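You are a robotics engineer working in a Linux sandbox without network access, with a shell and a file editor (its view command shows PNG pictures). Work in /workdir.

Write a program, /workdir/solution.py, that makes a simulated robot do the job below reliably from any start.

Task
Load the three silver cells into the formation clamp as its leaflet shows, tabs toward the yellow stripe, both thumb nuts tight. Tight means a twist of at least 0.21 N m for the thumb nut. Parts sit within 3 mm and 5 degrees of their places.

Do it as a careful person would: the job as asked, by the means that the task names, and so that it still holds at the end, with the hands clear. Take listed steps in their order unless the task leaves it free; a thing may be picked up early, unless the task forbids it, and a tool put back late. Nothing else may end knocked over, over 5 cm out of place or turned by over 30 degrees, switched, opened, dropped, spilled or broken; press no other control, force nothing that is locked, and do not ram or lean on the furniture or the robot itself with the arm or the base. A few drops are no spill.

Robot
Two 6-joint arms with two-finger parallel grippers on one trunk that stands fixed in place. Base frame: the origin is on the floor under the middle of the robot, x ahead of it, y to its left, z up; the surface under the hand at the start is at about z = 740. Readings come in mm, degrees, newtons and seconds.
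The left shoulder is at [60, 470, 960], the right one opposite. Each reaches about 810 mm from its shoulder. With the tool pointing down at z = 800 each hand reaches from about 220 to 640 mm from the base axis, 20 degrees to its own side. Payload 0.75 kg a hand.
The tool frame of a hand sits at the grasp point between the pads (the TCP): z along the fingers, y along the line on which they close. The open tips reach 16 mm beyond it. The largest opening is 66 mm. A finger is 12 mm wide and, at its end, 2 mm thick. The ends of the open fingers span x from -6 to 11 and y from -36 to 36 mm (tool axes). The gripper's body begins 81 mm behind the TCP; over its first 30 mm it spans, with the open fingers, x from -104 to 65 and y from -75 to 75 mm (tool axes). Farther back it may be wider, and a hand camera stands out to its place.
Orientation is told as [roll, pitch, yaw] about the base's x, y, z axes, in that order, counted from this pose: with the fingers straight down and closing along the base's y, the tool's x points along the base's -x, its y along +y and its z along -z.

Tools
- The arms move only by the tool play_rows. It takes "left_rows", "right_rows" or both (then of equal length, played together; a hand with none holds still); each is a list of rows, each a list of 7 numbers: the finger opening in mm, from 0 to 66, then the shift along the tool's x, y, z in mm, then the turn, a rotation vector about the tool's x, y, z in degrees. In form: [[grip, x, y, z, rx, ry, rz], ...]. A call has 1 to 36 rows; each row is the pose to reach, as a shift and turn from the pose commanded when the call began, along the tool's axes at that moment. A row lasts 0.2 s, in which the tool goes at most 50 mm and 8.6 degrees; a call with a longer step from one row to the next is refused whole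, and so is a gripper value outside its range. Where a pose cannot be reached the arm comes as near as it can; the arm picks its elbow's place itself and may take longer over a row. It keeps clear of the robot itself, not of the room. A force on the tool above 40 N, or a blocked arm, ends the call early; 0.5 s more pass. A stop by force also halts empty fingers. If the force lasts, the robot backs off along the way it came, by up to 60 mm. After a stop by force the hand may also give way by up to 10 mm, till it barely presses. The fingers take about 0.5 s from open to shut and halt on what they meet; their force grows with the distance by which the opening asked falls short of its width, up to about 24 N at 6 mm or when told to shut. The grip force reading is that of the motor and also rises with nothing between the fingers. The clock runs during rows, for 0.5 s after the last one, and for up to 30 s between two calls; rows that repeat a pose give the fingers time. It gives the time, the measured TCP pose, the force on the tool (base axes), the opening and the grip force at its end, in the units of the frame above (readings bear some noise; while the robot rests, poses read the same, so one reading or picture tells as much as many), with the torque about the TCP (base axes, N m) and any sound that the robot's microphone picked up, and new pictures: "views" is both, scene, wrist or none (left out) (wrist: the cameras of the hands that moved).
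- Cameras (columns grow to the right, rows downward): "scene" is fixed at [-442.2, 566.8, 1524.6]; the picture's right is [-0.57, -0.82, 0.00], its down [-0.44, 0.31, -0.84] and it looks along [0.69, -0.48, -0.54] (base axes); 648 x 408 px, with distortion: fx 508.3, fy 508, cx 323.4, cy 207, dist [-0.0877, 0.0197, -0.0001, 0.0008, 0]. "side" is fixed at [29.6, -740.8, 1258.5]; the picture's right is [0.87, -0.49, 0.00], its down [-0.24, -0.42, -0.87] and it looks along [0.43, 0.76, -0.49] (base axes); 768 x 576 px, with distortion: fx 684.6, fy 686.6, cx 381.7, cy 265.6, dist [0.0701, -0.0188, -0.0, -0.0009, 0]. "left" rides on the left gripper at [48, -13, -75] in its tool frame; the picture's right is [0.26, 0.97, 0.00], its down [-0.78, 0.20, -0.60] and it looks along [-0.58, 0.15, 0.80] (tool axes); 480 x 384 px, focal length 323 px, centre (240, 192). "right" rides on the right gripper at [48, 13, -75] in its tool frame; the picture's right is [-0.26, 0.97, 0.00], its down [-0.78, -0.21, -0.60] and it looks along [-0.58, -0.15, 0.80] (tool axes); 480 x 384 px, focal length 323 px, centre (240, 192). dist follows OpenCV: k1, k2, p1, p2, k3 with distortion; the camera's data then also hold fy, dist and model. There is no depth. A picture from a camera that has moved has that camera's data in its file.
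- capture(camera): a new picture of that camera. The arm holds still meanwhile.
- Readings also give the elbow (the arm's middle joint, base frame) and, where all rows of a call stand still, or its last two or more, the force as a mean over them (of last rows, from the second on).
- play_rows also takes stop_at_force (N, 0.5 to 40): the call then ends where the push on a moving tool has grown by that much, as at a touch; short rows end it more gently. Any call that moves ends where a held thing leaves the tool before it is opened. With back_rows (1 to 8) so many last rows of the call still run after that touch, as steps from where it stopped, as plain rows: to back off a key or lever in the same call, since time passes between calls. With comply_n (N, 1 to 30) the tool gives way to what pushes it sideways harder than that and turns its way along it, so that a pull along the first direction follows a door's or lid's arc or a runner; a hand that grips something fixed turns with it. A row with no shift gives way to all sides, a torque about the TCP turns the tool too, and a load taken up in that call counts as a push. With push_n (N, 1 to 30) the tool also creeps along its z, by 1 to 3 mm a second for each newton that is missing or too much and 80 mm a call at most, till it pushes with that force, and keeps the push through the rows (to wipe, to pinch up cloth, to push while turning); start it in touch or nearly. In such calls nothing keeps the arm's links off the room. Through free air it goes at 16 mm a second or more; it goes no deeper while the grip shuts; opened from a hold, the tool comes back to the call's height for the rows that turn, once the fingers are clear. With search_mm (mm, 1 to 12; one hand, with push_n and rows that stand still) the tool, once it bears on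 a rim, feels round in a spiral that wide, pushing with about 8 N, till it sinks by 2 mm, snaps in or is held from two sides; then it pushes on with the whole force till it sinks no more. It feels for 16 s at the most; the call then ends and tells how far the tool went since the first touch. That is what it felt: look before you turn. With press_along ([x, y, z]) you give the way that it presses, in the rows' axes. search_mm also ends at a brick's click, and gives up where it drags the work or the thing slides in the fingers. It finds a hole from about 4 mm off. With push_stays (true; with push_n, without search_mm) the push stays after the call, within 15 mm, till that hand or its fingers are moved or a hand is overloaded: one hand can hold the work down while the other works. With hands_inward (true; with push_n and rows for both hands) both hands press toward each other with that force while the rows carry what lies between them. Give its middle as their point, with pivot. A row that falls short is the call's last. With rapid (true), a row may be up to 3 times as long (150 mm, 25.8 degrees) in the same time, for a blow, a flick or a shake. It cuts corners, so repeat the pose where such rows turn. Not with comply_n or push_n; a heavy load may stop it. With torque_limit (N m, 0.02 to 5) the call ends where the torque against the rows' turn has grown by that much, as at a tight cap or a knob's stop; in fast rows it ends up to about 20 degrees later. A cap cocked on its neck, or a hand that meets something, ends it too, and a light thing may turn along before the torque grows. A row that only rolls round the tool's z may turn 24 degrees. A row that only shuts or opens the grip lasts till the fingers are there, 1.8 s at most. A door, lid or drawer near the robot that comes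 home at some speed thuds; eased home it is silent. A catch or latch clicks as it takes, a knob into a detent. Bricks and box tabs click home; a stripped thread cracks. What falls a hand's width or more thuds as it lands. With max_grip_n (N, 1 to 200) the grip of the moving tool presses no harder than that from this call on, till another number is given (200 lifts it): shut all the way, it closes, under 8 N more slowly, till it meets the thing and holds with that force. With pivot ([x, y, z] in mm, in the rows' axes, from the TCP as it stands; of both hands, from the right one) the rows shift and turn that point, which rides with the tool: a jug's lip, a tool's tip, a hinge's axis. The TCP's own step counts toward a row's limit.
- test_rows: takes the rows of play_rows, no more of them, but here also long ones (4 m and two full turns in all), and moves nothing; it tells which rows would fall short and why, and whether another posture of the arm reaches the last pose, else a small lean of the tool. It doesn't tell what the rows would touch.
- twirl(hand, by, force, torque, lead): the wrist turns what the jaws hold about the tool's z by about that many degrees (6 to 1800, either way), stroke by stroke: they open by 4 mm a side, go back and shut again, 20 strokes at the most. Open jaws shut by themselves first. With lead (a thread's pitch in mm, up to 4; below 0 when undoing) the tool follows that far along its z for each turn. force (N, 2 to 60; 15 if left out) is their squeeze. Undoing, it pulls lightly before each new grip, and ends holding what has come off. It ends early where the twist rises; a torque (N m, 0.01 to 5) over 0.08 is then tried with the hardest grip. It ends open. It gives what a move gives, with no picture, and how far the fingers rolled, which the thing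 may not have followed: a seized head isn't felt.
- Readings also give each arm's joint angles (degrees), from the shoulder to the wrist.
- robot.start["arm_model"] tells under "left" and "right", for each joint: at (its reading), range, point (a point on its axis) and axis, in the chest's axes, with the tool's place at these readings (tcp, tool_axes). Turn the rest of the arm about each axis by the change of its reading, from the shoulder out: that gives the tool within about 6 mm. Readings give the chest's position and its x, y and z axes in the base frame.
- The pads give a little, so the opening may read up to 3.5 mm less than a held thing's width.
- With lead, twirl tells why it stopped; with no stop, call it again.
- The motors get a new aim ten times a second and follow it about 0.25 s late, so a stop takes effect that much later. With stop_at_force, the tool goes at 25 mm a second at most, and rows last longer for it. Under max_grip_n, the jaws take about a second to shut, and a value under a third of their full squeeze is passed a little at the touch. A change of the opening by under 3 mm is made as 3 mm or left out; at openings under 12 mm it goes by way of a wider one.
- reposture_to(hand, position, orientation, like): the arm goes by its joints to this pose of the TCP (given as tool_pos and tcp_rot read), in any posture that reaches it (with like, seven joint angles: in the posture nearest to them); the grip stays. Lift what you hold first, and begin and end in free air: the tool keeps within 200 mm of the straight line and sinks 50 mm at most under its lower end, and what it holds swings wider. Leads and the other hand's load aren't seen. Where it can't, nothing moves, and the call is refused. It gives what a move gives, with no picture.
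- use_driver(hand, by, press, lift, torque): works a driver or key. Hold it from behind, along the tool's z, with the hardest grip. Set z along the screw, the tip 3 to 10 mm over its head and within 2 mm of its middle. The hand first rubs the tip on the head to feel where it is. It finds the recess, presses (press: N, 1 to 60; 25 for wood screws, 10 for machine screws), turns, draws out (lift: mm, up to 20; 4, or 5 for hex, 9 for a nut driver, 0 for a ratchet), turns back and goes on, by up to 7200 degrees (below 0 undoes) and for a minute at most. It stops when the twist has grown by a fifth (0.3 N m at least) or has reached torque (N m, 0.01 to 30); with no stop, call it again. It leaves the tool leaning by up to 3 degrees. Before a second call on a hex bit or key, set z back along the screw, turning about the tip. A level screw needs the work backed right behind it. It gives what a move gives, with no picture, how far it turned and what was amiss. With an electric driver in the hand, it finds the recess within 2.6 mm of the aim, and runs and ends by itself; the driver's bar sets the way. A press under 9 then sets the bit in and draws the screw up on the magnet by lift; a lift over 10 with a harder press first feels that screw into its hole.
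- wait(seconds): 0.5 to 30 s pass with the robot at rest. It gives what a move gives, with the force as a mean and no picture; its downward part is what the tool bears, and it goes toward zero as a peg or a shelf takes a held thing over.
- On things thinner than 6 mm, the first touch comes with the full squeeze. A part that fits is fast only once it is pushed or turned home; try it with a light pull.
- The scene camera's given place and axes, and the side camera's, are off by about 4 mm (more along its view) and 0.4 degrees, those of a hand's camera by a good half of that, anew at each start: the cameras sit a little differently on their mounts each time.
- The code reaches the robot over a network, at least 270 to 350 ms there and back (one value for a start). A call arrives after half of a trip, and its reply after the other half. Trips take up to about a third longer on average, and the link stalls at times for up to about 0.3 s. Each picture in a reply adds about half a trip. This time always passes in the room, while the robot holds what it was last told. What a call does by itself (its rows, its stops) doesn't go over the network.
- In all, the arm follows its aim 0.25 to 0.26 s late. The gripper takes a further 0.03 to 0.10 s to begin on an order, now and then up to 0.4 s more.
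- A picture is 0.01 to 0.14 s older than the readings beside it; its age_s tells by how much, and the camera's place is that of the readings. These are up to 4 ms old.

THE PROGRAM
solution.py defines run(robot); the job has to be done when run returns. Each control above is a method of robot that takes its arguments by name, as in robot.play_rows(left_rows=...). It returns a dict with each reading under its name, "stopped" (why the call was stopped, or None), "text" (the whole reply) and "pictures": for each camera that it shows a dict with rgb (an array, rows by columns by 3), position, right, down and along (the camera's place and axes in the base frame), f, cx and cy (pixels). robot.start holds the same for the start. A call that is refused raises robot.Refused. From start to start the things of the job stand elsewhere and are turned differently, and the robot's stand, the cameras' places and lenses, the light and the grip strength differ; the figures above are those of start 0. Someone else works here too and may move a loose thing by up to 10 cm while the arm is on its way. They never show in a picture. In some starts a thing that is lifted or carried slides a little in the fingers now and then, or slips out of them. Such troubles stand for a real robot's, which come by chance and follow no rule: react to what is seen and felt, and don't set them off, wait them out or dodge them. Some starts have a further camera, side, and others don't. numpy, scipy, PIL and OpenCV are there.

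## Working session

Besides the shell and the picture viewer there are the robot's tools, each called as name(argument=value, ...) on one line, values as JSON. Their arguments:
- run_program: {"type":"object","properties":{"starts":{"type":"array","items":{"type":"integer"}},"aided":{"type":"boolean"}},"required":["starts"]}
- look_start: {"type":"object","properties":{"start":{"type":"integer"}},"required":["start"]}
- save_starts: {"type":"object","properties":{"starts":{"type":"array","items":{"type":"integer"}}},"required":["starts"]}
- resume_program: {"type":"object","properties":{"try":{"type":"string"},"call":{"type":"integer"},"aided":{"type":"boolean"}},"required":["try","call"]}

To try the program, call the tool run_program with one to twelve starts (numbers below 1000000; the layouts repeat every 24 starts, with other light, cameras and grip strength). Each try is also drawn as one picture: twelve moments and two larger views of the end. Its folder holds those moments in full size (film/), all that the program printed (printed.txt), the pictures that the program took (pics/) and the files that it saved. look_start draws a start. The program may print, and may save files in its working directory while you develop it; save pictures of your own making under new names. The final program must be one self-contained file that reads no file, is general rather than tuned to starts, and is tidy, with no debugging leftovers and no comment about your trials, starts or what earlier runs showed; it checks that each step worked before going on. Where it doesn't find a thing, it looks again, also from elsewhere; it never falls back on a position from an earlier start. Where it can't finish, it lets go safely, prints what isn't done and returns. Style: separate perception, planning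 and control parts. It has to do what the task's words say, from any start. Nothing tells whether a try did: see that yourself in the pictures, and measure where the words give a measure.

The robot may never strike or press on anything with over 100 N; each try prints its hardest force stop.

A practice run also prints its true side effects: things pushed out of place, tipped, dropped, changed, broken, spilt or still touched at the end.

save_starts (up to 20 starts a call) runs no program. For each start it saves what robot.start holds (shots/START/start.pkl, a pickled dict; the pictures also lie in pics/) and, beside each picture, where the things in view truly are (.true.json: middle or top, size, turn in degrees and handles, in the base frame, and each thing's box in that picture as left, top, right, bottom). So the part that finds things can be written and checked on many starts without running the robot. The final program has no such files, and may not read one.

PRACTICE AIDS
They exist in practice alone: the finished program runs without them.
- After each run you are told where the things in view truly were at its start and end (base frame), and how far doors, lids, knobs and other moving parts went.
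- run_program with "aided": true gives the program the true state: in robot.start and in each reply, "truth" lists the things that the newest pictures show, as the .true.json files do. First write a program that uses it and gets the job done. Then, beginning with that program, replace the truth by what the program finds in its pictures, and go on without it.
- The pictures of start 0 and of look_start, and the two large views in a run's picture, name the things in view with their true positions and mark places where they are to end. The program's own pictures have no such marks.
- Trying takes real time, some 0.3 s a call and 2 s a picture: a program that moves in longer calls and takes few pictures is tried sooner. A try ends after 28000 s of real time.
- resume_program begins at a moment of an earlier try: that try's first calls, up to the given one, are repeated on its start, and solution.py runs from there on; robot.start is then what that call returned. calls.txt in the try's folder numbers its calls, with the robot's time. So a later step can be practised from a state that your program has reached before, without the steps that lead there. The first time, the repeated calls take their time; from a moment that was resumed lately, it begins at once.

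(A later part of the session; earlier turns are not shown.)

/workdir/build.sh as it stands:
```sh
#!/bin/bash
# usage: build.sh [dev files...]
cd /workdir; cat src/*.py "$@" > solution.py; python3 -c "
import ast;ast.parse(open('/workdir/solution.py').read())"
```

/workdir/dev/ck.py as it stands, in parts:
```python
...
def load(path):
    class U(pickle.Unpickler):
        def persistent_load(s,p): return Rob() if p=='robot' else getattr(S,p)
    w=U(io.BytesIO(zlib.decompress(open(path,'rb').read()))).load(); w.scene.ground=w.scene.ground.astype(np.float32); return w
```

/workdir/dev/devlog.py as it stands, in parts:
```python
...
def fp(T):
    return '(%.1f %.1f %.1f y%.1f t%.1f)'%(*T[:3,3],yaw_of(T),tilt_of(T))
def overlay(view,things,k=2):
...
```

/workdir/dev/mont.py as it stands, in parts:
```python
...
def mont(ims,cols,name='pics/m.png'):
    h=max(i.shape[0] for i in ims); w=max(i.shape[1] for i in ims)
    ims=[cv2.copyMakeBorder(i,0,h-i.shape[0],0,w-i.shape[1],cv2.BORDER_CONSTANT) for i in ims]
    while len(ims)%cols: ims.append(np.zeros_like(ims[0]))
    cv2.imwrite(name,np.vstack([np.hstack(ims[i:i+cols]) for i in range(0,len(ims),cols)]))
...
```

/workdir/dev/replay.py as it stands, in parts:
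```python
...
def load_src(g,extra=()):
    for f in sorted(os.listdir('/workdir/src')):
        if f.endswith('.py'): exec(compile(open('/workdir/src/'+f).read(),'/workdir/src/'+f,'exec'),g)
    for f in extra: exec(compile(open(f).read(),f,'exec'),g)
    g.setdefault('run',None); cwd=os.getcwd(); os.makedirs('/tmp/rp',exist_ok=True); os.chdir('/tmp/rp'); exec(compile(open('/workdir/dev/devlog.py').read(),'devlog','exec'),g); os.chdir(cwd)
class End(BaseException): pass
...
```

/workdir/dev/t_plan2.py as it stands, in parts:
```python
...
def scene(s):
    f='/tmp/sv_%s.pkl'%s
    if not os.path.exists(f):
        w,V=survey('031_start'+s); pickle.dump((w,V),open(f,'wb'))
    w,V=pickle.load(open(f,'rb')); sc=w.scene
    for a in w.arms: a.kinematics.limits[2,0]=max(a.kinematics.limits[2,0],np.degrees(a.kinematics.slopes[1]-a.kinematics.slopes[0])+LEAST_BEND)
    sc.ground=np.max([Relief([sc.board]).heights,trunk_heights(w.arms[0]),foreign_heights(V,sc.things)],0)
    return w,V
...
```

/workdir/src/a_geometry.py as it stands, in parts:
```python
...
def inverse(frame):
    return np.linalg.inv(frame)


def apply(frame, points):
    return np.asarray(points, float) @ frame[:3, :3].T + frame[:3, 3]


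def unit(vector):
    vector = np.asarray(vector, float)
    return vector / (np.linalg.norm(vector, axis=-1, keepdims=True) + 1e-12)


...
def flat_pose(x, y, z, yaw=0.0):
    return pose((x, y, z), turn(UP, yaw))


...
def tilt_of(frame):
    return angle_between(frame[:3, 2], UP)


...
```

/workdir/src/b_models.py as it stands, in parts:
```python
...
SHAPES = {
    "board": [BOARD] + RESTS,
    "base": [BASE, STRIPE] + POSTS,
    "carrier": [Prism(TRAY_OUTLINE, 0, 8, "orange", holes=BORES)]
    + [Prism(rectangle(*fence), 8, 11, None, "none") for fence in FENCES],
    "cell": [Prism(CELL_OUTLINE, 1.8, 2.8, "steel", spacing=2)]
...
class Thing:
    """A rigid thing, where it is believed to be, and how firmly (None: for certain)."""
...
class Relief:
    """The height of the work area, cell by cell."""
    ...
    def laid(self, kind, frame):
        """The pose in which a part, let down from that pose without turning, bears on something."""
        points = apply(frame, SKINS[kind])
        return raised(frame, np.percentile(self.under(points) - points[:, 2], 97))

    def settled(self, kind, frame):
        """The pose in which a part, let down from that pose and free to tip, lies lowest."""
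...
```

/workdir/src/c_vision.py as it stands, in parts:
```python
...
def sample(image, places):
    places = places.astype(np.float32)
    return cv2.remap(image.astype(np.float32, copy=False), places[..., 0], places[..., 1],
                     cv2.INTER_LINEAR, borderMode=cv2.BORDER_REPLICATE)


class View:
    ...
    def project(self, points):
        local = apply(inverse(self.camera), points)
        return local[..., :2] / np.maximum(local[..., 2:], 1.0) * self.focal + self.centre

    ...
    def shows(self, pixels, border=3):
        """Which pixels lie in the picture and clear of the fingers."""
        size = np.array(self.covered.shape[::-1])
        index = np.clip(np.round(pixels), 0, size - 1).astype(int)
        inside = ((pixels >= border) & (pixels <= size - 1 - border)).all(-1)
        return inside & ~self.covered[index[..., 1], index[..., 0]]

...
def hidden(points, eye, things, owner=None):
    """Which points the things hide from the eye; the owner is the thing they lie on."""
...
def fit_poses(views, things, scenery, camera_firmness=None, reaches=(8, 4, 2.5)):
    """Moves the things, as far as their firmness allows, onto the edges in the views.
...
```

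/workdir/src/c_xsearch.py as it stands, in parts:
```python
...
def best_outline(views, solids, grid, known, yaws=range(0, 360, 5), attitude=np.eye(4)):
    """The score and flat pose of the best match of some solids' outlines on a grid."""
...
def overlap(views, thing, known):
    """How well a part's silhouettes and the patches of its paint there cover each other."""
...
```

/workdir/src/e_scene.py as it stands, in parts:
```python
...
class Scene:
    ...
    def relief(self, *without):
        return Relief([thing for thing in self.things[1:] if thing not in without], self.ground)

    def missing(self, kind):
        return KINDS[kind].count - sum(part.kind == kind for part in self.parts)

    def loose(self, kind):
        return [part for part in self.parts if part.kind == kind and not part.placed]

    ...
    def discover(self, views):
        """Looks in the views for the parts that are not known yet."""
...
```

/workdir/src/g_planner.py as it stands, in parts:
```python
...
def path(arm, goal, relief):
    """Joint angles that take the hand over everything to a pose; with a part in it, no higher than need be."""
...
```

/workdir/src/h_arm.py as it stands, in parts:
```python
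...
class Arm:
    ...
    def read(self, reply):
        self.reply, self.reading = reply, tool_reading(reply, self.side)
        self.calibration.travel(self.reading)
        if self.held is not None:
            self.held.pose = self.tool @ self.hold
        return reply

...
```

```bash
cd /workdir; cat dev/devlog.py dev/survey_views.py dev/t_plan2.py dev/shadow.py dev/lg.sh; ls runs
```

```text
import pickle as _pickle, time as _time, traceback as _tb
_OUT=open('log.txt','w',buffering=1)
def dlog(*a):
    print('[%d/%d t%d]'%(len(ROBOT.log)-1,ROBOT.npic,ROBOT.log[-1][2].get('time_s',0)),*a,file=_OUT)
def fp(T):
    return '(%.1f %.1f %.1f y%.1f t%.1f)'%(*T[:3,3],yaw_of(T),tilt_of(T))
def overlay(view,things,k=2):
    im=cv2.resize(np.ascontiguousarray(view.rgb[:,:,::-1].astype(np.uint8)),None,fx=k,fy=k,interpolation=cv2.INTER_CUBIC)
    eye=view.camera[:3,3]
    for t in things:
        for s in t.solids:
            l,_,_=s.visible_edges(apply(inverse(t.pose),eye)); X=apply(t.pose,l)
            if not len(X): continue
            ok=~hidden(X,eye,things,t)&view.shows(view.project(X))&(apply(inverse(view.camera),X)[:,2]>20)
            for p in view.project(X[ok]): cv2.circle(im,(int((p[0]+.5)*k),int((p[1]+.5)*k)),1,(0,0,255),-1)
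        e=t.expected; m=match_edges(view,t,things,2.5); t.expected=e
        if len(m):
            r,b,_=edge_equations(view,t,m); ok=np.abs(r)<1.25*np.hypot(1,MODEL_ERROR*np.linalg.norm(b[:,:3],axis=1))
            for p in view.project(apply(t.pose,m[ok,:3])): cv2.circle(im,(int((p[0]+.5)*k),int((p[1]+.5)*k)),1,(0,255,0),-1)
    return im
class _Logged:
    def __init__(s,r): s._r=r; s.start=r.start; s.Refused=r.Refused; s.log=[('start',{},s._pack(r.start))]; s.npic=0
    def _pack(s,d):
        d=dict(d); d['pictures']={c:{**p,'rgb':None} for c,p in d.get('pictures',{}).items() if c in('left','right')}; return d
    def __getattr__(s,n):
        def call(**kw):
            try: res=getattr(s._r,n)(**kw)
            except s.Refused as e: s.log.append((n,kw,{'refused':str(e)})); raise
            s.log.append((n,kw,s._pack(res))); s.npic+=n=='capture'
            if res.get('stopped'): dlog('STOPPED',n,res['stopped'])
            ex=[l for l in res.get('text','').split('\n') if not l.startswith(('time_s','left_','right_','chest','left joints','right joints')) and n!='capture']
            if ex: dlog('TEXT',n,' | '.join(ex)[:600])
            return res
        return call
if 'Worker' in globals():
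    _observe=Scene.observe
    def _obs(self,arm,picture,*a,**k):
        pred=arm.calibration.true_tool(arm.reading); v=_observe(self,arm,picture,*a,**k); d=difference(arm.tool,pred)
        dlog('look',arm.side[0],'(%.0f %.0f %.0f)'%tuple(apply(arm.tool,PINCH)),'corr %.1f %.1f %.1f'%tuple(d[:3]),' '.join('%s %d/%d'%(t.kind[:3],t.matched,t.expected) for t in self.things if t.expected>15),'|',' '.join(t.kind[:3]+fp(t.pose) for t in self.things[1:] if (t is arm.held or t.placed or t is self.base) and t.matched>25))
        if SAVE: cv2.imwrite('ov_%03d.jpg'%ROBOT.npic,overlay(self.view(arm,picture,v.camera),self.things),[cv2.IMWRITE_JPEG_QUALITY,85])
        return v
    Scene.observe=_obs
    _discover=Scene.discover
    def _disc(self,*a,**k):
        old=list(self.parts); t=_time.process_time(); r=_discover(self,*a,**k)
        dlog('discover %.1fs'%(_time.process_time()-t),' '.join('%s%s %d/%d'%(p.kind,fp(p.pose),p.matched,p.expected) for p in self.parts if p not in old)); return r
    Scene.discover=_disc
    def _wrap(cls,name,fmt):
        f=getattr(cls,name)
        def g(self,*a,**k):
            n=len(ROBOT.log); r=f(self,*a,**k); dlog(name,fmt(self,r,*a,**k),'(%d calls)'%(len(ROBOT.log)-n)); return r
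        setattr(cls,name,g)
    def _err(arm,frame,target):
        d=-difference(target,arm.tool@frame); return '%s %s'%(d[:3].round(1).tolist(),np.degrees(d[3:]).round(1).tolist())
    _wrap(Arm,'align',lambda s,r,fr,t,*a,**k:'%s %s'%(r,_err(s,fr,t)))
    _wrap(Arm,'sink',lambda s,r,fr,t,*a,**k:'%s z=%.1f F=%s'%(_err(s,fr,t),(s.tool@fr)[2,3],s.reply[s.side+'_wrist_force']))
    _wrap(Arm,'feel',lambda s,r,fr,t,*a,**k:'%s z=%.1f F=%s'%(_err(s,fr,t),(s.tool@fr)[2,3],s.reply[s.side+'_wrist_force']))
    _wrap(Arm,'glide',lambda s,r,g,*a,**k:_err(s,TIPS,g@TIPS))
    _wrap(Worker,'recover',lambda s,r,*a:'!!! recovered')
    _wrap(Arm,'screw',lambda s,r,c,*a,**k:'%s%s -> %.0f %s tips %s tw=%.2f open %.1f'%(a,list(k.values()),*r,((s.tool@TIPS)[:3,3]-c).round(1).tolist(),s.twist,s.opening))
    _wrap(Worker,'swing_back',lambda s,r,arm,nut,d:'%.0f h=%.1f tips %s'%(d,counted_height(nut),((arm.tool@TIPS)[:3,3]-nut.pose[:3,3]).round(1).tolist()))
    _wrap(Arm,'idle_twist',lambda s,r:'%.3f'%r)
    _wrap(Worker,'tighten',lambda s,r,*a:'peak %.2f'%r)
    _wrap(Worker,'find_clamp',lambda s,r:'!!! '+fp(s.scene.base.pose))
    _work=Worker.work
    def _wk(self):
        try: _work(self)
        except Exception: dlog(_tb.format_exc()); raise
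    Worker.work=_wk
    _sf=stroke_for
    def stroke_for(*a):
        r=_sf(*a); dlog('stroke_for',r and (r[0].side,fp(r[1]),r[2])); return r
    _wd=Worker.wind
    def _wind(self,*a): ckpt(self,'wind'); r=_wd(self,*a); dlog('=== wind',r); return r
    Worker.wind=_wind
    _wrap(Arm,'set_grip',lambda s,r,*a,**k:'%s -> %.1f f=%.1f'%(a,s.opening,s.reply[s.side+'_grip_force']))
    _wrap(Worker,'plan',lambda s,m,*a,**k:'=== %s %s grip%s lean %.0f skew %.0f cost %.1f final %s %s -> %s'%(m.part.kind,m.grasp.arm.side,m.grasp.grip.point,angle_between(m.grasp.tool[:3,2],-UP),gap(m.approach,m.grasp.tool)[1],m.cost,m.final,fp(m.source),fp(m.destination)))
    _fh=Scene.follow_held
    def _held(self,arm,view):
        h=arm.hold; _fh(self,arm,view); d=difference(arm.hold,h); dlog('  held %d/%d change'%(arm.held.matched,arm.held.expected),d[:3].round(1).tolist(),np.degrees(d[3:]).round(1).tolist(),'open %.1f'%arm.opening)
    Scene.follow_held=_held
    _trim=Arm.trim
    def _tr(self,frame,step,*a,**k):
        b=self.tool@frame; r=_trim(self,frame,step,*a,**k); d=difference(self.tool@frame,b)
        print('[%d] trim'%(len(ROBOT.log)-1),step[:3].round(1).tolist(),np.degrees(step[3:]).round(1).tolist(),'got',d[:3].round(1).tolist(),np.degrees(d[3:]).round(1).tolist(),'at',fp(self.tool@frame),'lead',(self.command-self.joints).round(2).tolist(),self.reply[self.side+'_wrist_force'],file=_FINE); return r
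    Arm.trim=_tr
    _FINE=open('fine.txt','w',buffering=1)
    def ckpt(w,tag=''):
        import io
        class P(_pickle.Pickler):
            def persistent_id(s,o):
                if o is ROBOT: return 'robot'
                if isinstance(o,type) and globals().get(o.__name__) is o and o.__module__==Worker.__module__: return o.__name__
        g=w.scene.ground; w.scene.ground=g.astype(np.float16); b=io.BytesIO(); P(b).dump(w); w.scene.ground=g
        import zlib; n=len(ROBOT.log)-1+OFFSET; open('ck_%04d.bin'%n,'wb').write(zlib.compress(b.getvalue())); dlog('CKPT',n,tag)
    def restore(path):
        import io,zlib
        global OFFSET
        class U(_pickle.Unpickler):
            def persistent_load(s,p): return ROBOT if p=='robot' else globals()[p]
        w=U(io.BytesIO(zlib.decompress(open(path,'rb').read()))).load(); w.scene.ground=w.scene.ground.astype(np.float32); OFFSET=int(path[-8:-4]); globals()['W']=w; return w
    _ds=Worker.do_step
    def _step(self,*a): ckpt(self,a); return _ds(self,*a)
    Worker.do_step=_step
OFFSET=0
def _init(self,*a): Exception.__init__(self,*a); dlog('!!! SETBACK',*a)
Setback.__init__=_init
SAVE=True
_run=run
def run(robot):
    r=_Logged(robot); globals()['ROBOT']=r
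    try: _run(r)
    except Exception: dlog(_tb.format_exc()); raise
    finally:
        if type(robot).__name__!='Replay': _pickle.dump(r.log,open('calls.pkl','wb'))
        print('cpu %.0f'%_time.process_time())
"""Survey views of logged runs, with the calibration reached at the first checkpoint."""
import sys,glob,os; sys.path.insert(0,'/workdir/dev')
from shadow import *
def survey(run):
    R=Run(run); n=int(sorted(glob.glob(R.dir+'/ck_*.bin'))[0][-8:-4]); w=R.restore(n); views=[]
    for i in range(1,n+1):
        nm,kw,res=R.log[i]
        if nm=='capture':
            side,p=R.picture(i); arm=[x for x in w.arms if x.side==side][0]
            v=w.scene.observe(arm,p); v.side=side; v.high=arm.tool[2,3]>235; views.append(v)
        else:
            for arm in w.arms:
                if arm.side+'_rows' in kw: arm.read(res)
    return w,[v for v in views if not v.high]
if __name__=='__main__':
    from mont import mont
    ims=[]
    for s in sys.argv[1:]:
        w,V=survey('031_start'+s); print(s,len(V),[(k,w.scene.missing(k)) for k in KINDS if w.scene.missing(k)],[fp(p.pose) for p in w.scene.parts if KINDS[p.kind].round])
        ims+=[cv2.resize(V[k].rgb[:,:,::-1].astype(np.uint8),None,fx=.62,fy=.62,interpolation=cv2.INTER_AREA) for k in (0,1,2,3,4)]
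    mont(ims,5,'/workdir/pics/m.png')
"""Plans whole jobs from the surveyed scenes of a batch."""
import sys,time; sys.path.insert(0,'/workdir/dev')
from survey_views import *
import os
def scene(s):
    f='/tmp/sv_%s.pkl'%s
    if not os.path.exists(f):
        w,V=survey('031_start'+s); pickle.dump((w,V),open(f,'wb'))
    w,V=pickle.load(open(f,'rb')); sc=w.scene
    for a in w.arms: a.kinematics.limits[2,0]=max(a.kinematics.limits[2,0],np.degrees(a.kinematics.slopes[1]-a.kinematics.slopes[0])+LEAST_BEND)
    sc.ground=np.max([Relief([sc.board]).heights,trunk_heights(w.arms[0]),foreign_heights(V,sc.things)],0)
    return w,V
def txt(m,n,k):
    f=lambda T:'%d'%round(angle_between(T[:3,2],-UP)); a,b=f(m.source@m.approach),f(m.destination@m.grasp.tool); sk=gap(m.approach,m.grasp.tool)[1]
    return ('[%.0f]'%m.cost if n==0 else '+')+m.grasp.arm.side[0].upper()+['','l','e','e'][KINDS[k].grips.index(m.grasp.grip)]+a+('>'+b if a!=b else '')+('s%d'%round(sk) if sk>1 else '')
if __name__=='__main__':
  for s in sys.argv[1:]:
    w,V=scene(s); sc=w.scene; out=[]; t=time.time()
    for k,y,z in STEPS:
        x=k[:2]+':'
        for n in range(5):
            ms=[m for m in (Router(w.arms,sc,p,flat_pose(0,y,z)).first_move() for p in sc.loose(k)) if m]
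            if not ms: x+='NONE!!'+str([fp(p.pose) for p in sc.loose(k)]); break
            m=min(ms,key=lambda m:m.cost); x+=txt(m,n,k); m.part.pose=m.destination
            if m.final: m.part.placed=True; break
        out.append(x)
    print(s,'%.0fs'%(time.time()-t),' '.join(out),flush=True)
"""Feeds a run's logged replies to a restored worker (no decisions)."""
import sys,pickle,glob,io,zlib,numpy as np,cv2
sys.path.insert(0,'/workdir'); np.set_printoptions(suppress=True,linewidth=160,precision=2)
import solution as S
from solution import *
def fp(T): return '(%.1f %.1f %.1f y%.1f t%.1f)'%(*T[:3,3],yaw_of(T),tilt_of(T))
class Run:
    def __init__(s,run):
        s.dir='/workdir/runs/'+run; s.log=pickle.load(open(s.dir+'/calls.pkl','rb'))
        s.pics=[p for p in sorted(glob.glob(s.dir+'/pics/*.png')+glob.glob(s.dir+'/pics/*.jpg')) if not p.split('/')[-1].startswith('000')]
        s.n={}; k=0
        for i,(n,kw,res) in enumerate(s.log):
            if n=='capture': s.n[i]=k; k+=1
        s.pics=s.pics[-k:]
    def picture(s,i):
        side=s.log[i][1]['camera']; p=dict(s.log[i][2]['pictures'][side]); p['rgb']=cv2.imread(s.pics[s.n[i]])[:,:,::-1].copy(); return side,p
    def restore(s,n):
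        class U(pickle.Unpickler):
            def persistent_load(u,p): return None if p=='robot' else getattr(S,p)
        w=U(io.BytesIO(zlib.decompress(open(s.dir+'/ck_%04d.bin'%n,'rb').read()))).load(); w.scene.ground=w.scene.ground.astype(np.float32); return w
    def feed(s,w,a,b,after=None):
        for i in range(a+1,b+1):
            n,kw,res=s.log[i]
            if n=='capture':
                side,p=s.picture(i); arm=[x for x in w.arms if x.side==side][0]; v=w.scene.observe(arm,p)
                if after: after(i,arm,v)
            else:
                for arm in w.arms:
                    if arm.side+'_rows' in kw: arm.read(res)
#!/bin/bash
# lg.sh run from to [width]: log lines between two call numbers
awk -v a=$2 -v b=$3 '{split(substr($1,2),x,"/"); if (x[1]+0>=a && x[1]+0<=b) print}' /workdir/runs/$1/log.txt | grep -v -E "CKPT|TEXT" | sed -E 's/ t[0-9]+\]/]/; s/ \([0-9]+ calls\)//; s/, / /g' | cut -c1-${4:-200}
003_start0
004_start11
005_start11
006_start11
007_start11
008_start11
009_start11
010_start11
011_start11
012_start0
012_start11
013_start0
013_start11
013_start19
013_start22
013_start3
013_start9
014_start11
014_start12
015_start11
015_start12
016_start11
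017_start11
018_start11
019_start11
020_start11
021_start1
021_start11
021_start12
021_start7
022_start12
023_start12
024_start12
025_start12
026_start12
027_start12
028_start12
029_start12
030_start12
031_start24
031_start25
031_start26
031_start27
031_start28
031_start29
031_start30
031_start31
031_start32
031_start33
031_start34
031_start35
032_start12
```

```bash
cd /workdir; for s in 24 25 26 27 28 29 30 31 32 33 34 35; do echo -n "$s: "; grep -m1 -o "plate([^)]*) [0-9/]*" runs/031_start$s/log.txt | tr '\n' ' '; grep "=== plate" runs/031_start$s/log.txt | head -2 | sed -E 's/.*=== //' | cut -c1-150| tr '\n' ' '; echo; done; ls shots | head -30; python3 -c "
import json,glob
f=sorted(glob.glob('shots/*/pics/*side.true.json'))[0]; print(f)
for t in json.load(open(f)): print(t) if 'plate' in str(t) or 'rest' in str(t) else None
"
```

```text
24: plate(112.6 -0.4 -2.6 y-0.2 t9.9) 472/712 plate right grip(0, -72, 4.5) lean 24 skew 4 cost 25.8 final False (115.1 0.0 -2.5 y0.3 t9.7) -> (-137.0 -281.0 0.0 y-105.0 t0.0) (0 calls) plate right grip(0, -72, 4.5) lean 32 skew 0 cost 23.2 final False (112.4 -0.1 -2.0 y-0.1 t2.0) -> (-67.0 -295.0 0.0 y-90.0 t0.0) (0 calls) 
25: plate(112.1 -0.5 -2.3 y0.1 t9.0) 460/693 plate right grip(0, -72, 4.5) lean 28 skew 16 cost 28.0 final False (114.2 0.2 -2.3 y0.1 t6.5) -> (-109.0 153.0 0.0 y-60.0 t0.0) (0 calls) plate right grip(0, -12.0, 4.5) lean 36 skew 16 cost 17.9 final True (112.1 0.1 -0.3 y-0.2 t0.7) -> (-1.0 0.2 51.5 y0.1 t0.0) (0 calls) 
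26: plate(112.7 -0.6 -2.8 y0.1 t9.7) 466/706 plate right grip(-37, 30, 4.5) lean 16 skew 0 cost 5.1 final True (112.0 -0.7 0.4 y0.0 t0.2) -> (-0.1 -0.5 51.5 y-0.1 t0.0) (4 calls) 
27: plate(112.9 -0.1 -2.9 y-0.1 t9.6) 496/739 plate right grip(0, -12.0, 4.5) lean 40 skew 16 cost 22.8 final True (112.2 -0.5 -0.0 y0.1 t0.4) -> (-0.0 -1.0 51.5 y0.0 t0.0) (5 calls) plate right grip(0, -72, 4.5) lean 36 skew 8 cost 27.3 final False (112.1 0.2 0.5 y0.1 t0.3) -> (-109.0 -15.0 0.0 y0.0 t0.0) (0 calls) 
28: plate(112.6 -0.5 -2.8 y-0.0 t9.6) 495/731 plate right grip(0, -72, 4.5) lean 20 skew 4 cost 23.2 final False (114.9 -0.1 -3.1 y0.3 t6.6) -> (-81.0 -253.0 0.0 y90.0 t0.0) (0 calls) plate right grip(0, -12.0, 4.5) lean 4 skew 0 cost 1.2 final True (-78.9 -254.2 -0.3 y90.5 t0.2) -> (-0.4 0.4 51.5 y0.2 t0.0) (0 calls) 
29: plate(113.1 -0.4 -3.2 y0.0 t10.2) 487/713 plate right grip(0, -12.0, 4.5) lean 36 skew 16 cost 20.8 final True (111.7 0.0 -0.1 y-0.1 t0.5) -> (-1.0 0.1 51.5 y-0.0 t0.0) (75 calls) 
30: plate(112.6 -0.2 -2.7 y-0.0 t9.0) 486/728 plate right grip(0, -12.0, 4.5) lean 16 skew 4 cost 6.9 final True (112.6 1.1 -2.7 y-1.1 t6.3) -> (-0.2 0.1 51.5 y-0.3 t0.0) (0 calls) 
31: plate(113.3 -0.4 -3.4 y-0.3 t10.3) 482/705 plate right grip(0, -12.0, 4.5) lean 32 skew 8 cost 11.0 final True (111.9 0.5 0.2 y0.1 t0.5) -> (-0.4 0.9 51.5 y0.2 t0.0) (4 calls) plate right grip(0, -12.0, 4.5) lean 24 skew 8 cost 7.5 final True (105.1 -29.1 0.3 y-0.5 t0.7) -> (-0.4 0.7 51.5 y0.2 t0.0) (0 calls) 
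32: plate(112.6 -0.4 -2.8 y-0.3 t9.1) 481/728 plate right grip(0, -72, 4.5) lean 32 skew 4 cost 28.0 final False (114.7 -0.2 -2.8 y0.2 t8.5) -> (-123.0 -253.0 0.0 y90.0 t0.0) (0 calls) plate right grip(0, -12.0, 4.5) lean 36 skew 16 cost 20.9 final True (112.0 0.2 -0.4 y-0.1 t0.6) -> (-1.0 -0.5 51.5 y-0.2 t0.0) (0 calls) 
33: plate(112.6 -0.5 -2.6 y0.3 t9.8) 466/709 plate right grip(0, -12.0, 4.5) lean 36 skew 16 cost 18.0 final True (112.1 0.0 0.2 y0.0 t0.5) -> (-1.0 -0.1 51.5 y0.1 t0.0) (4 calls) 
34: plate(112.8 -0.6 -2.8 y-0.5 t9.3) 469/744 plate right grip(0, -12.0, 4.5) lean 36 skew 16 cost 20.7 final True (112.3 -0.1 -0.3 y-0.0 t0.1) -> (0.3 -0.0 51.5 y-0.1 t0.0) (4 calls) 
35: plate(112.6 -0.2 -2.7 y-0.1 t9.3) 493/737 plate right grip(0, -72, 4.5) lean 32 skew 4 cost 28.2 final False (115.5 0.9 -2.7 y-0.4 t8.0) -> (-151.0 153.0 0.0 y-45.0 t0.0) (0 calls) plate right grip(0, -12.0, 4.5) lean 36 skew 16 cost 20.6 final True (112.5 0.7 -0.5 y-0.5 t0.8) -> (-0.5 0.8 51.5 y-0.4 t0.0) (0 calls) 
0
1
10
11
12
13
14
15
16
17
18
19
2
20
21
22
23
3
4
5
6
7
8
9
shots/0/pics/000_side.true.json
```

```bash
cd /workdir; ./build.sh; cat > dev/t_disc.py <<'E'
import sys,time; sys.path.insert(0,'/workdir/dev')
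from t_plan2 import *
for s in sys.argv[1:]:
    w,V=scene(s); sc=w.scene; old=sc.parts; sc.parts=[]; g=sc.ground; sc.ground=Relief([sc.board]).heights
    t=time.process_time(); sc.discover(V); t=time.process_time()-t
    print(s,'%.0fs'%t,[(k,sc.missing(k)) for k in KINDS if sc.missing(k)],' '.join('%s%s %.2f'%(p.kind[:3],fp(p.pose),p.agreement) for p in sc.parts if p.kind in('plate','nut','spring') or tilt_of(p.pose)>2),flush=True)
E
(python3 dev/t_disc.py 24 25 26 27 28 29 > /tmp/a.txt &  python3 dev/t_disc.py 30 31 32 33 34 35 > /tmp/b.txt; wait); cat /tmp/a.txt /tmp/b.txt; diff <(sed -n '/^def best_fit/,/^def yellow_spots/p' bak/s5/c_xsearch.py) <(sed -n '/^def best_fit/,/^def yellow_spots/p' src/c_xsearch.py)
```

```text
24 18s [] pla(112.6 -0.4 -2.6 y-0.2 t9.9) 0.66 spr(-223.3 -32.3 0.6 y87.3 t90.0) 1.00 spr(-83.1 -388.0 -9.0 y14.0 t0.1) 0.93 nut(144.3 -257.6 -0.1 y-8.3 t0.1) 0.96 nut(34.9 -324.2 -7.8 y-58.3 t37.4) 0.76
25 19s [] pla(112.0 -0.6 -2.3 y0.2 t9.0) 0.66 spr(-190.3 -296.0 -1.0 y13.3 t0.1) 0.96 spr(-86.4 -89.7 -1.0 y-29.8 t0.1) 0.93 nut(-80.6 -314.1 -0.5 y-68.5 t0.1) 0.94 nut(70.7 -259.5 -0.2 y-8.9 t0.0) 0.94
26 23s [] pla(112.5 -0.7 -2.6 y0.0 t9.7) 0.66 spr(-203.1 -282.0 -9.1 y19.4 t0.2) 0.96 spr(-89.1 -374.0 -8.8 y8.6 t0.0) 0.98 nut(-29.5 -278.7 -0.4 y-53.6 t0.1) 0.93 nut(129.3 -267.6 -0.1 y-4.4 t0.1) 0.95
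27 19s [] pla(112.7 -0.1 -2.8 y-0.1 t9.6) 0.68 bar(-194.0 21.1 -2.5 y0.4 t22.9) 0.88 spr(-10.1 -330.8 -8.7 y-11.9 t0.3) 0.95 spr(-203.9 -190.1 -8.8 y5.9 t0.2) 0.93 nut(-87.5 -302.0 -0.5 y-63.5 t0.1) 0.96 nut(34.9 -265.7 -0.4 y-59.0 t0.2) 0.93
28 20s [] pla(112.4 -0.4 -2.7 y-0.0 t9.5) 0.67 spr(-206.2 -147.8 -8.9 y10.2 t0.2) 0.99 spr(149.8 -200.8 -0.9 y-32.4 t0.1) 1.00 nut(57.8 -267.5 -0.2 y-9.5 t0.0) 0.92 nut(60.7 -334.9 -8.0 y25.5 t0.3) 0.90
29 23s [] pla(113.0 -0.3 -3.2 y-0.1 t10.3) 0.69 spr(-178.1 -299.3 -1.1 y-22.7 t0.0) 0.97 nut(-43.3 -285.0 -0.4 y-48.0 t0.0) 0.99 spr(100.9 -350.4 -8.9 y13.8 t0.1) 0.89 nut(151.5 -225.9 -1.1 y-36.8 t48.3) 0.57
30 21s [] pla(112.4 -0.2 -2.6 y0.0 t9.1) 0.67 spr(-87.3 -2.0 -1.4 y23.8 t0.1) 1.00 nut(-129.9 -307.2 -0.7 y-63.3 t0.2) 0.95 spr(4.1 -269.0 -0.7 y-31.6 t0.1) 0.88 nut(12.9 -315.1 -0.5 y-77.1 t0.1) 0.93
31 19s [] pla(113.0 -0.4 -3.3 y-0.2 t10.3) 0.69 spr(-154.9 -310.4 -1.0 y0.1 t0.1) 0.97 spr(-13.5 -335.2 -8.8 y15.3 t0.3) 0.92 nut(-99.7 -53.5 -0.4 y-0.3 t0.0) 0.98 nut(139.5 -392.4 -8.1 y-9.6 t0.0) 0.95
32 21s [] pla(112.3 -0.0 -2.7 y-0.1 t9.2) 0.67 spr(-206.2 -4.1 -9.0 y-17.9 t0.2) 1.00 nut(96.8 -308.4 -0.1 y-54.6 t0.5) 0.91 spr(158.5 -213.7 1.6 y99.6 t90.3) 0.95 nut(154.4 -293.7 -4.4 y-35.4 t42.3) 0.46
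33 20s [] pla(112.5 -0.5 -2.5 y0.4 t9.9) 0.66 spr(-105.6 -253.6 -0.9 y-13.2 t0.2) 0.96 nut(144.8 -210.3 -0.1 y-53.9 t0.1) 0.97 nut(-1.1 -313.0 -0.4 y-54.5 t0.1) 0.94 spr(-222.8 -250.9 0.6 y88.7 t90.0) 0.87
34 20s [] pla(112.8 -0.4 -2.8 y-0.3 t9.3) 0.64 spr(-205.2 -231.0 -8.8 y8.9 t0.2) 0.98 spr(-134.6 -303.2 -0.9 y40.0 t0.0) 0.97 nut(48.9 -291.4 -0.3 y-70.9 t0.3) 0.91 nut(-65.7 -321.8 -2.2 y2.2 t46.8) 0.79
35 20s [] pla(112.4 -0.1 -2.7 y-0.1 t9.3) 0.67 spr(-151.0 -310.2 -1.2 y3.0 t0.1) 0.93 spr(-87.3 -86.8 -0.9 y-24.9 t0.0) 0.92 nut(-16.4 -305.9 -0.4 y-76.3 t0.1) 0.91 nut(109.1 -313.0 -0.2 y-66.2 t0.2) 0.94
2c2,5
<     """Of (kind, level pose) guesses, the part that fits the views best, with its score."""
---
>     """Of (kind, level pose) guesses, the part that fits the views best, with its score.
> 
>     A part is taken to lie level and the right way up unless something else fits clearly better.
>     """
8c11,12
<         options = [(relief.laid(kind, level), FLAT)]
---
>         odd = 0.04 * (tilt_of(level) > 45 and kind != "spring")
>         options = [(relief.laid(kind, level), FLAT, odd)]
11,12c15,16
<             options.append((tipped, ASKEW))
<         for start, firmness in options:
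---
>             options.append((tipped, ASKEW, odd + 0.03))
>         for start, firmness, handicap in options:
15c19,20
<             fitted.append(((overlap(views, thing, known) + thing.agreement) / 2, thing))
---
>             score = (overlap(views, thing, known) + thing.agreement) / 2 - handicap
>             fitted.append((score if thing.agreement > 0.4 else 0, thing))
21,25c26,33
<     score, frame = best_outline(views, SHAPES[kind][:1], SEARCH_GRID, known)
<     if score < 0.3:
<         return None
<     score, thing = best_fit(views, [(kind, frame)], known, relief)
<     return thing if score > 0.5 else None
---
>     attitudes = [np.eye(4)] if kind == "bar" else [np.eye(4), TURNED_OVER]
>     for grid in (SEARCH_GRID, CLAMP_GRID + 30 * UP, CLAMP_GRID + 60 * UP):
>         matches = [best_outline(views, SHAPES[kind][:1], grid, known, attitude=attitude) for attitude in attitudes]
>         guesses = [(kind, frame) for score, frame in matches if score > 0.3]
>         score, thing = best_fit(views, guesses, known, relief) if guesses else (0, None)
>         if score > 0.5:
>             return thing
>     return None
```

```bash
cd /workdir; cat > dev/t_plate2.py <<'E'
import sys,time; sys.path.insert(0,'/workdir/dev')
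from t_plan2 import *
from mont import mont
src=open('/workdir/dev/devlog.py').read(); exec(src[src.index('def overlay'):src.index('class _Logged')])
w,V=scene('24'); sc=w.scene; p=sc.loose('plate')[0]; sc.parts.remove(p); sc.ground=Relief([sc.board]).heights
rel=sc.relief(); lv=flat_pose(112,0,0,0)
print(fp(rel.laid('plate',lv)),fp(rel.settled('plate',lv)))
t=Thing('plate',lv,ROUGH); fit_poses(V,[t],sc.things+[t],reaches=(12,6)); print(fp(t.pose),t.matched,t.expected, fp(rel.laid('plate',t.pose)),fp(rel.settled('plate',t.pose)))
t=Thing('plate',lv,FLAT); fit_poses(V,[t],sc.things+[t],reaches=(6,4,2.5)); print(fp(t.pose),t.matched,t.expected,overlap(V,t,sc.things))
print(overlap(V,p,sc.things))
sc_,fr=best_outline(V,SHAPES['plate'][:1],SEARCH_GRID,sc.things); print(sc_,fp(fr))
sc_,fr=best_outline(V,SHAPES['plate'][:1],SEARCH_GRID,sc.things,attitude=TURNED_OVER); print(sc_,fp(fr))
ims=[]
for v in V:
    c=v.project(np.array([112,0,4.]))
    if v.shows(c):
        for th in (t,p):
            im=overlay(v,sc.things+[th],3); x,y=(c*3).astype(int); im=cv2.copyMakeBorder(im,400,400,400,400,0); ims.append(im[y+400-200:y+400+200,x+400-330:x+400+330])
print(len(ims)); mont(ims[:6],2,'/workdir/pics/m.png')
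E
python3 dev/t_plate2.py
```

```text
(112.0 0.0 0.0 y0.0 t0.0) (112.0 0.0 0.0 y0.0 t0.0)
(113.1 -0.5 -3.0 y-0.6 t3.4) 352 794 (113.1 -0.5 2.4 y-0.6 t3.4) (112.8 -0.5 0.6 y-0.6 t0.7)
(112.0 -0.3 -0.0 y-0.0 t0.3) 425 792 0.7645060115002613
0.6863765373699149
0.7797811 (109.0 3.0 0.0 y0.0 t0.0)
0.5950025 (107.0 3.0 0.0 y0.0 t180.0)
6
```

View /workdir/pics/m.png

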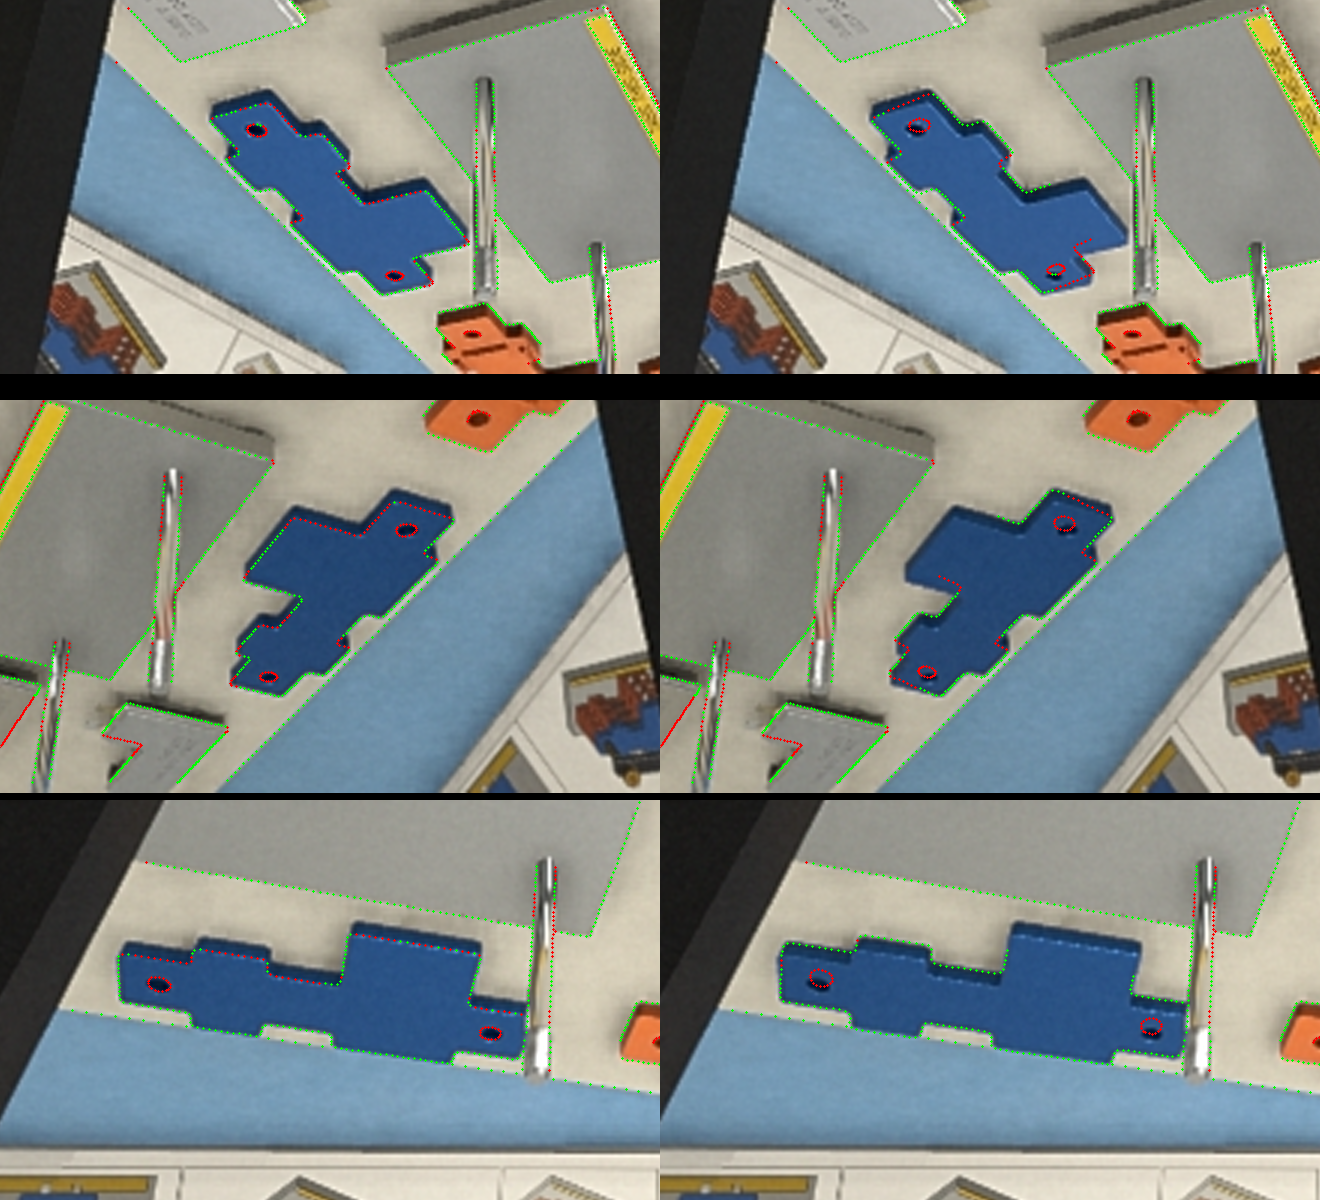

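```bash
cd /workdir; cat > dev/t_plate3.py <<'E'
import sys,time; sys.path.insert(0,'/workdir/dev')
from t_plan2 import *
P=SHAPES['plate'][0]
for s in sys.argv[1:]:
    w,V=scene(s); sc=w.scene; p=sc.loose('plate')[0]; sc.parts.remove(p)
    lv=flat_pose(112,0,0,0); side=[];top=[];out=[]
    for v in V:
        eye=apply(inverse(lv),v.camera[:3,3]); f=(unit(eye-np.c_[P.rim,0*P.rim[:,0]])[:,:2]*P.normals).sum(1)>0.45
        for L,pts in ((side,np.c_[P.rim,4+0*P.rim[:,0]][f]),(top,np.c_[P.rim-4*P.normals,8+0*P.rim[:,0]]),(out,np.c_[P.rim+3*P.normals,0*P.rim[:,0]][f])):
            X=apply(lv,pts); px=v.project(X); ok=v.shows(px)&~hidden(X,v.camera[:3,3],sc.things)
            if ok.any(): L.append(np.c_[sample(v.blue-v.red,px[None,ok])[0],sample(v.light,px[None,ok])[0]])
    q=lambda L:np.percentile(np.vstack(L),[15,50,85],axis=0).T.round(2).tolist()
    r=[]
    for e in('top','silhouette'):
        P.edges=e; t=Thing('plate',lv,ASKEW); fit_poses(V,[t],sc.things+[t],reaches=(12,6,4,2.5)); r.append('%s %.2f'%(fp(t.pose),t.agreement))
    print(s,'side',q(side),'top',q(top),'out',q(out),'\n    ',r)
E
python3 dev/t_plate3.py 24 25 26 27 28 29 30 31 32 33 34 35; grep -n '"plate": \[' bak/*/b_models.py
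```

```text
24 side [[0.85, 1.05, 1.2], [-0.75, -0.61, -0.5]] top [[0.96, 1.11, 1.2], [-0.33, -0.19, -0.06]] out [[0.01, 0.02, 1.11], [-0.19, -0.07, -0.01]] 
     ['(113.3 -0.5 -3.3 y-0.4 t10.5) 0.67', '(112.6 -0.2 -0.0 y-0.0 t0.7) 0.85']
25 side [[0.78, 1.03, 1.15], [-0.74, -0.59, -0.48]] top [[0.89, 1.1, 1.2], [-0.28, -0.19, -0.03]] out [[0.01, 0.02, 1.05], [-0.24, -0.07, 0.02]] 
     ['(112.5 -0.5 -2.8 y0.1 t9.6) 0.69', '(112.2 -0.4 0.2 y-0.1 t1.0) 0.84']
26 side [[0.83, 1.03, 1.17], [-0.7, -0.57, -0.43]] top [[0.93, 1.1, 1.18], [-0.27, -0.18, -0.01]] out [[0.01, 0.02, 1.07], [-0.19, -0.05, 0.04]] 
     ['(113.1 -0.6 -3.2 y-0.3 t10.3) 0.67', '(112.5 -0.5 0.0 y-0.1 t0.8) 0.83']
27 side [[0.87, 1.07, 1.21], [-0.77, -0.64, -0.54]] top [[0.95, 1.13, 1.21], [-0.33, -0.24, -0.09]] out [[0.0, 0.02, 1.11], [-0.27, -0.13, -0.03]] 
     ['(113.4 -0.1 -3.5 y-0.2 t10.3) 0.69', '(112.7 0.2 -0.2 y-0.1 t1.0) 0.84']
28 side [[0.85, 1.06, 1.23], [-0.75, -0.62, -0.51]] top [[0.92, 1.1, 1.2], [-0.35, -0.24, -0.1]] out [[0.02, 0.02, 1.09], [-0.26, -0.12, -0.07]] 
     ['(113.1 -0.4 -3.3 y-0.2 t10.1) 0.68', '(112.7 -0.1 -0.2 y0.0 t1.0) 0.84']
29 side [[0.91, 1.09, 1.21], [-0.83, -0.7, -0.55]] top [[0.95, 1.11, 1.2], [-0.41, -0.29, -0.08]] out [[0.01, 0.02, 1.1], [-0.33, -0.17, -0.06]] 
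     ['(113.4 -0.3 -3.5 y-0.3 t10.5) 0.69', '(112.5 -0.1 0.0 y0.1 t0.8) 0.85']
30 side [[0.8, 1.06, 1.21], [-0.79, -0.67, -0.54]] top [[0.89, 1.12, 1.21], [-0.37, -0.3, -0.09]] out [[0.01, 0.02, 1.09], [-0.29, -0.15, -0.06]] 
     ['(112.9 -0.2 -3.1 y-0.0 t9.6) 0.68', '(112.8 -0.0 -0.3 y0.0 t1.3) 0.85']
31 side [[0.88, 1.09, 1.24], [-0.73, -0.61, -0.44]] top [[0.93, 1.11, 1.2], [-0.32, -0.24, -0.01]] out [[0.01, 0.02, 1.09], [-0.24, -0.09, 0.04]] 
     ['(113.4 -0.4 -3.6 y-0.4 t10.5) 0.69', '(112.6 -0.1 -0.1 y-0.1 t0.8) 0.86']
32 side [[0.76, 1.04, 1.19], [-0.73, -0.61, -0.44]] top [[0.85, 1.1, 1.19], [-0.32, -0.24, -0.03]] out [[0.01, 0.02, 1.09], [-0.24, -0.11, 0.01]] 
     ['(113.1 -0.1 -3.4 y-0.2 t9.9) 0.68', '(112.7 0.1 -0.4 y-0.2 t1.2) 0.85']
33 side [[0.87, 1.06, 1.16], [-0.76, -0.59, -0.49]] top [[0.98, 1.1, 1.18], [-0.24, -0.15, -0.06]] out [[0.01, 0.03, 1.05], [-0.17, -0.05, 0.03]] 
     ['(113.0 -0.5 -3.1 y-0.0 t10.6) 0.69', '(112.4 -0.4 0.3 y0.0 t0.4) 0.85']
34 side [[0.77, 1.08, 1.19], [-0.75, -0.61, -0.5]] top [[0.92, 1.12, 1.19], [-0.29, -0.22, -0.12]] out [[0.01, 0.02, 1.08], [-0.24, -0.12, -0.02]] 
     ['(113.4 -0.3 -3.4 y-0.5 t10.2) 0.68', '(112.7 -0.3 -0.0 y-0.3 t1.1) 0.81']
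35 side [[0.83, 1.04, 1.15], [-0.79, -0.64, -0.51]] top [[0.9, 1.11, 1.19], [-0.38, -0.19, -0.12]] out [[0.01, 0.02, 1.11], [-0.25, -0.12, -0.04]] 
     ['(112.9 -0.2 -3.1 y-0.1 t9.8) 0.68', '(112.6 0.1 -0.1 y-0.1 t1.2) 0.83']
bak/s1/b_models.py:149:    "plate": [Prism(TRAY_OUTLINE, 0, 8, "blue", holes=BORES)],
bak/s2/b_models.py:149:    "plate": [Prism(TRAY_OUTLINE, 0, 8, "blue", holes=BORES)],
bak/s3/b_models.py:152:    "plate": [Prism(TRAY_OUTLINE, 0, 8, "blue", "top", holes=BORES)],
bak/s4/b_models.py:152:    "plate": [Prism(TRAY_OUTLINE, 0, 8, "blue", "top", holes=BORES)],
bak/s5/b_models.py:152:    "plate": [Prism(TRAY_OUTLINE, 0, 8, "blue", "top", holes=BORES)],
bak/src_0115/b_models.py:149:    "plate": [Prism(TRAY_OUTLINE, 0, 8, "blue", holes=BORES)],
```

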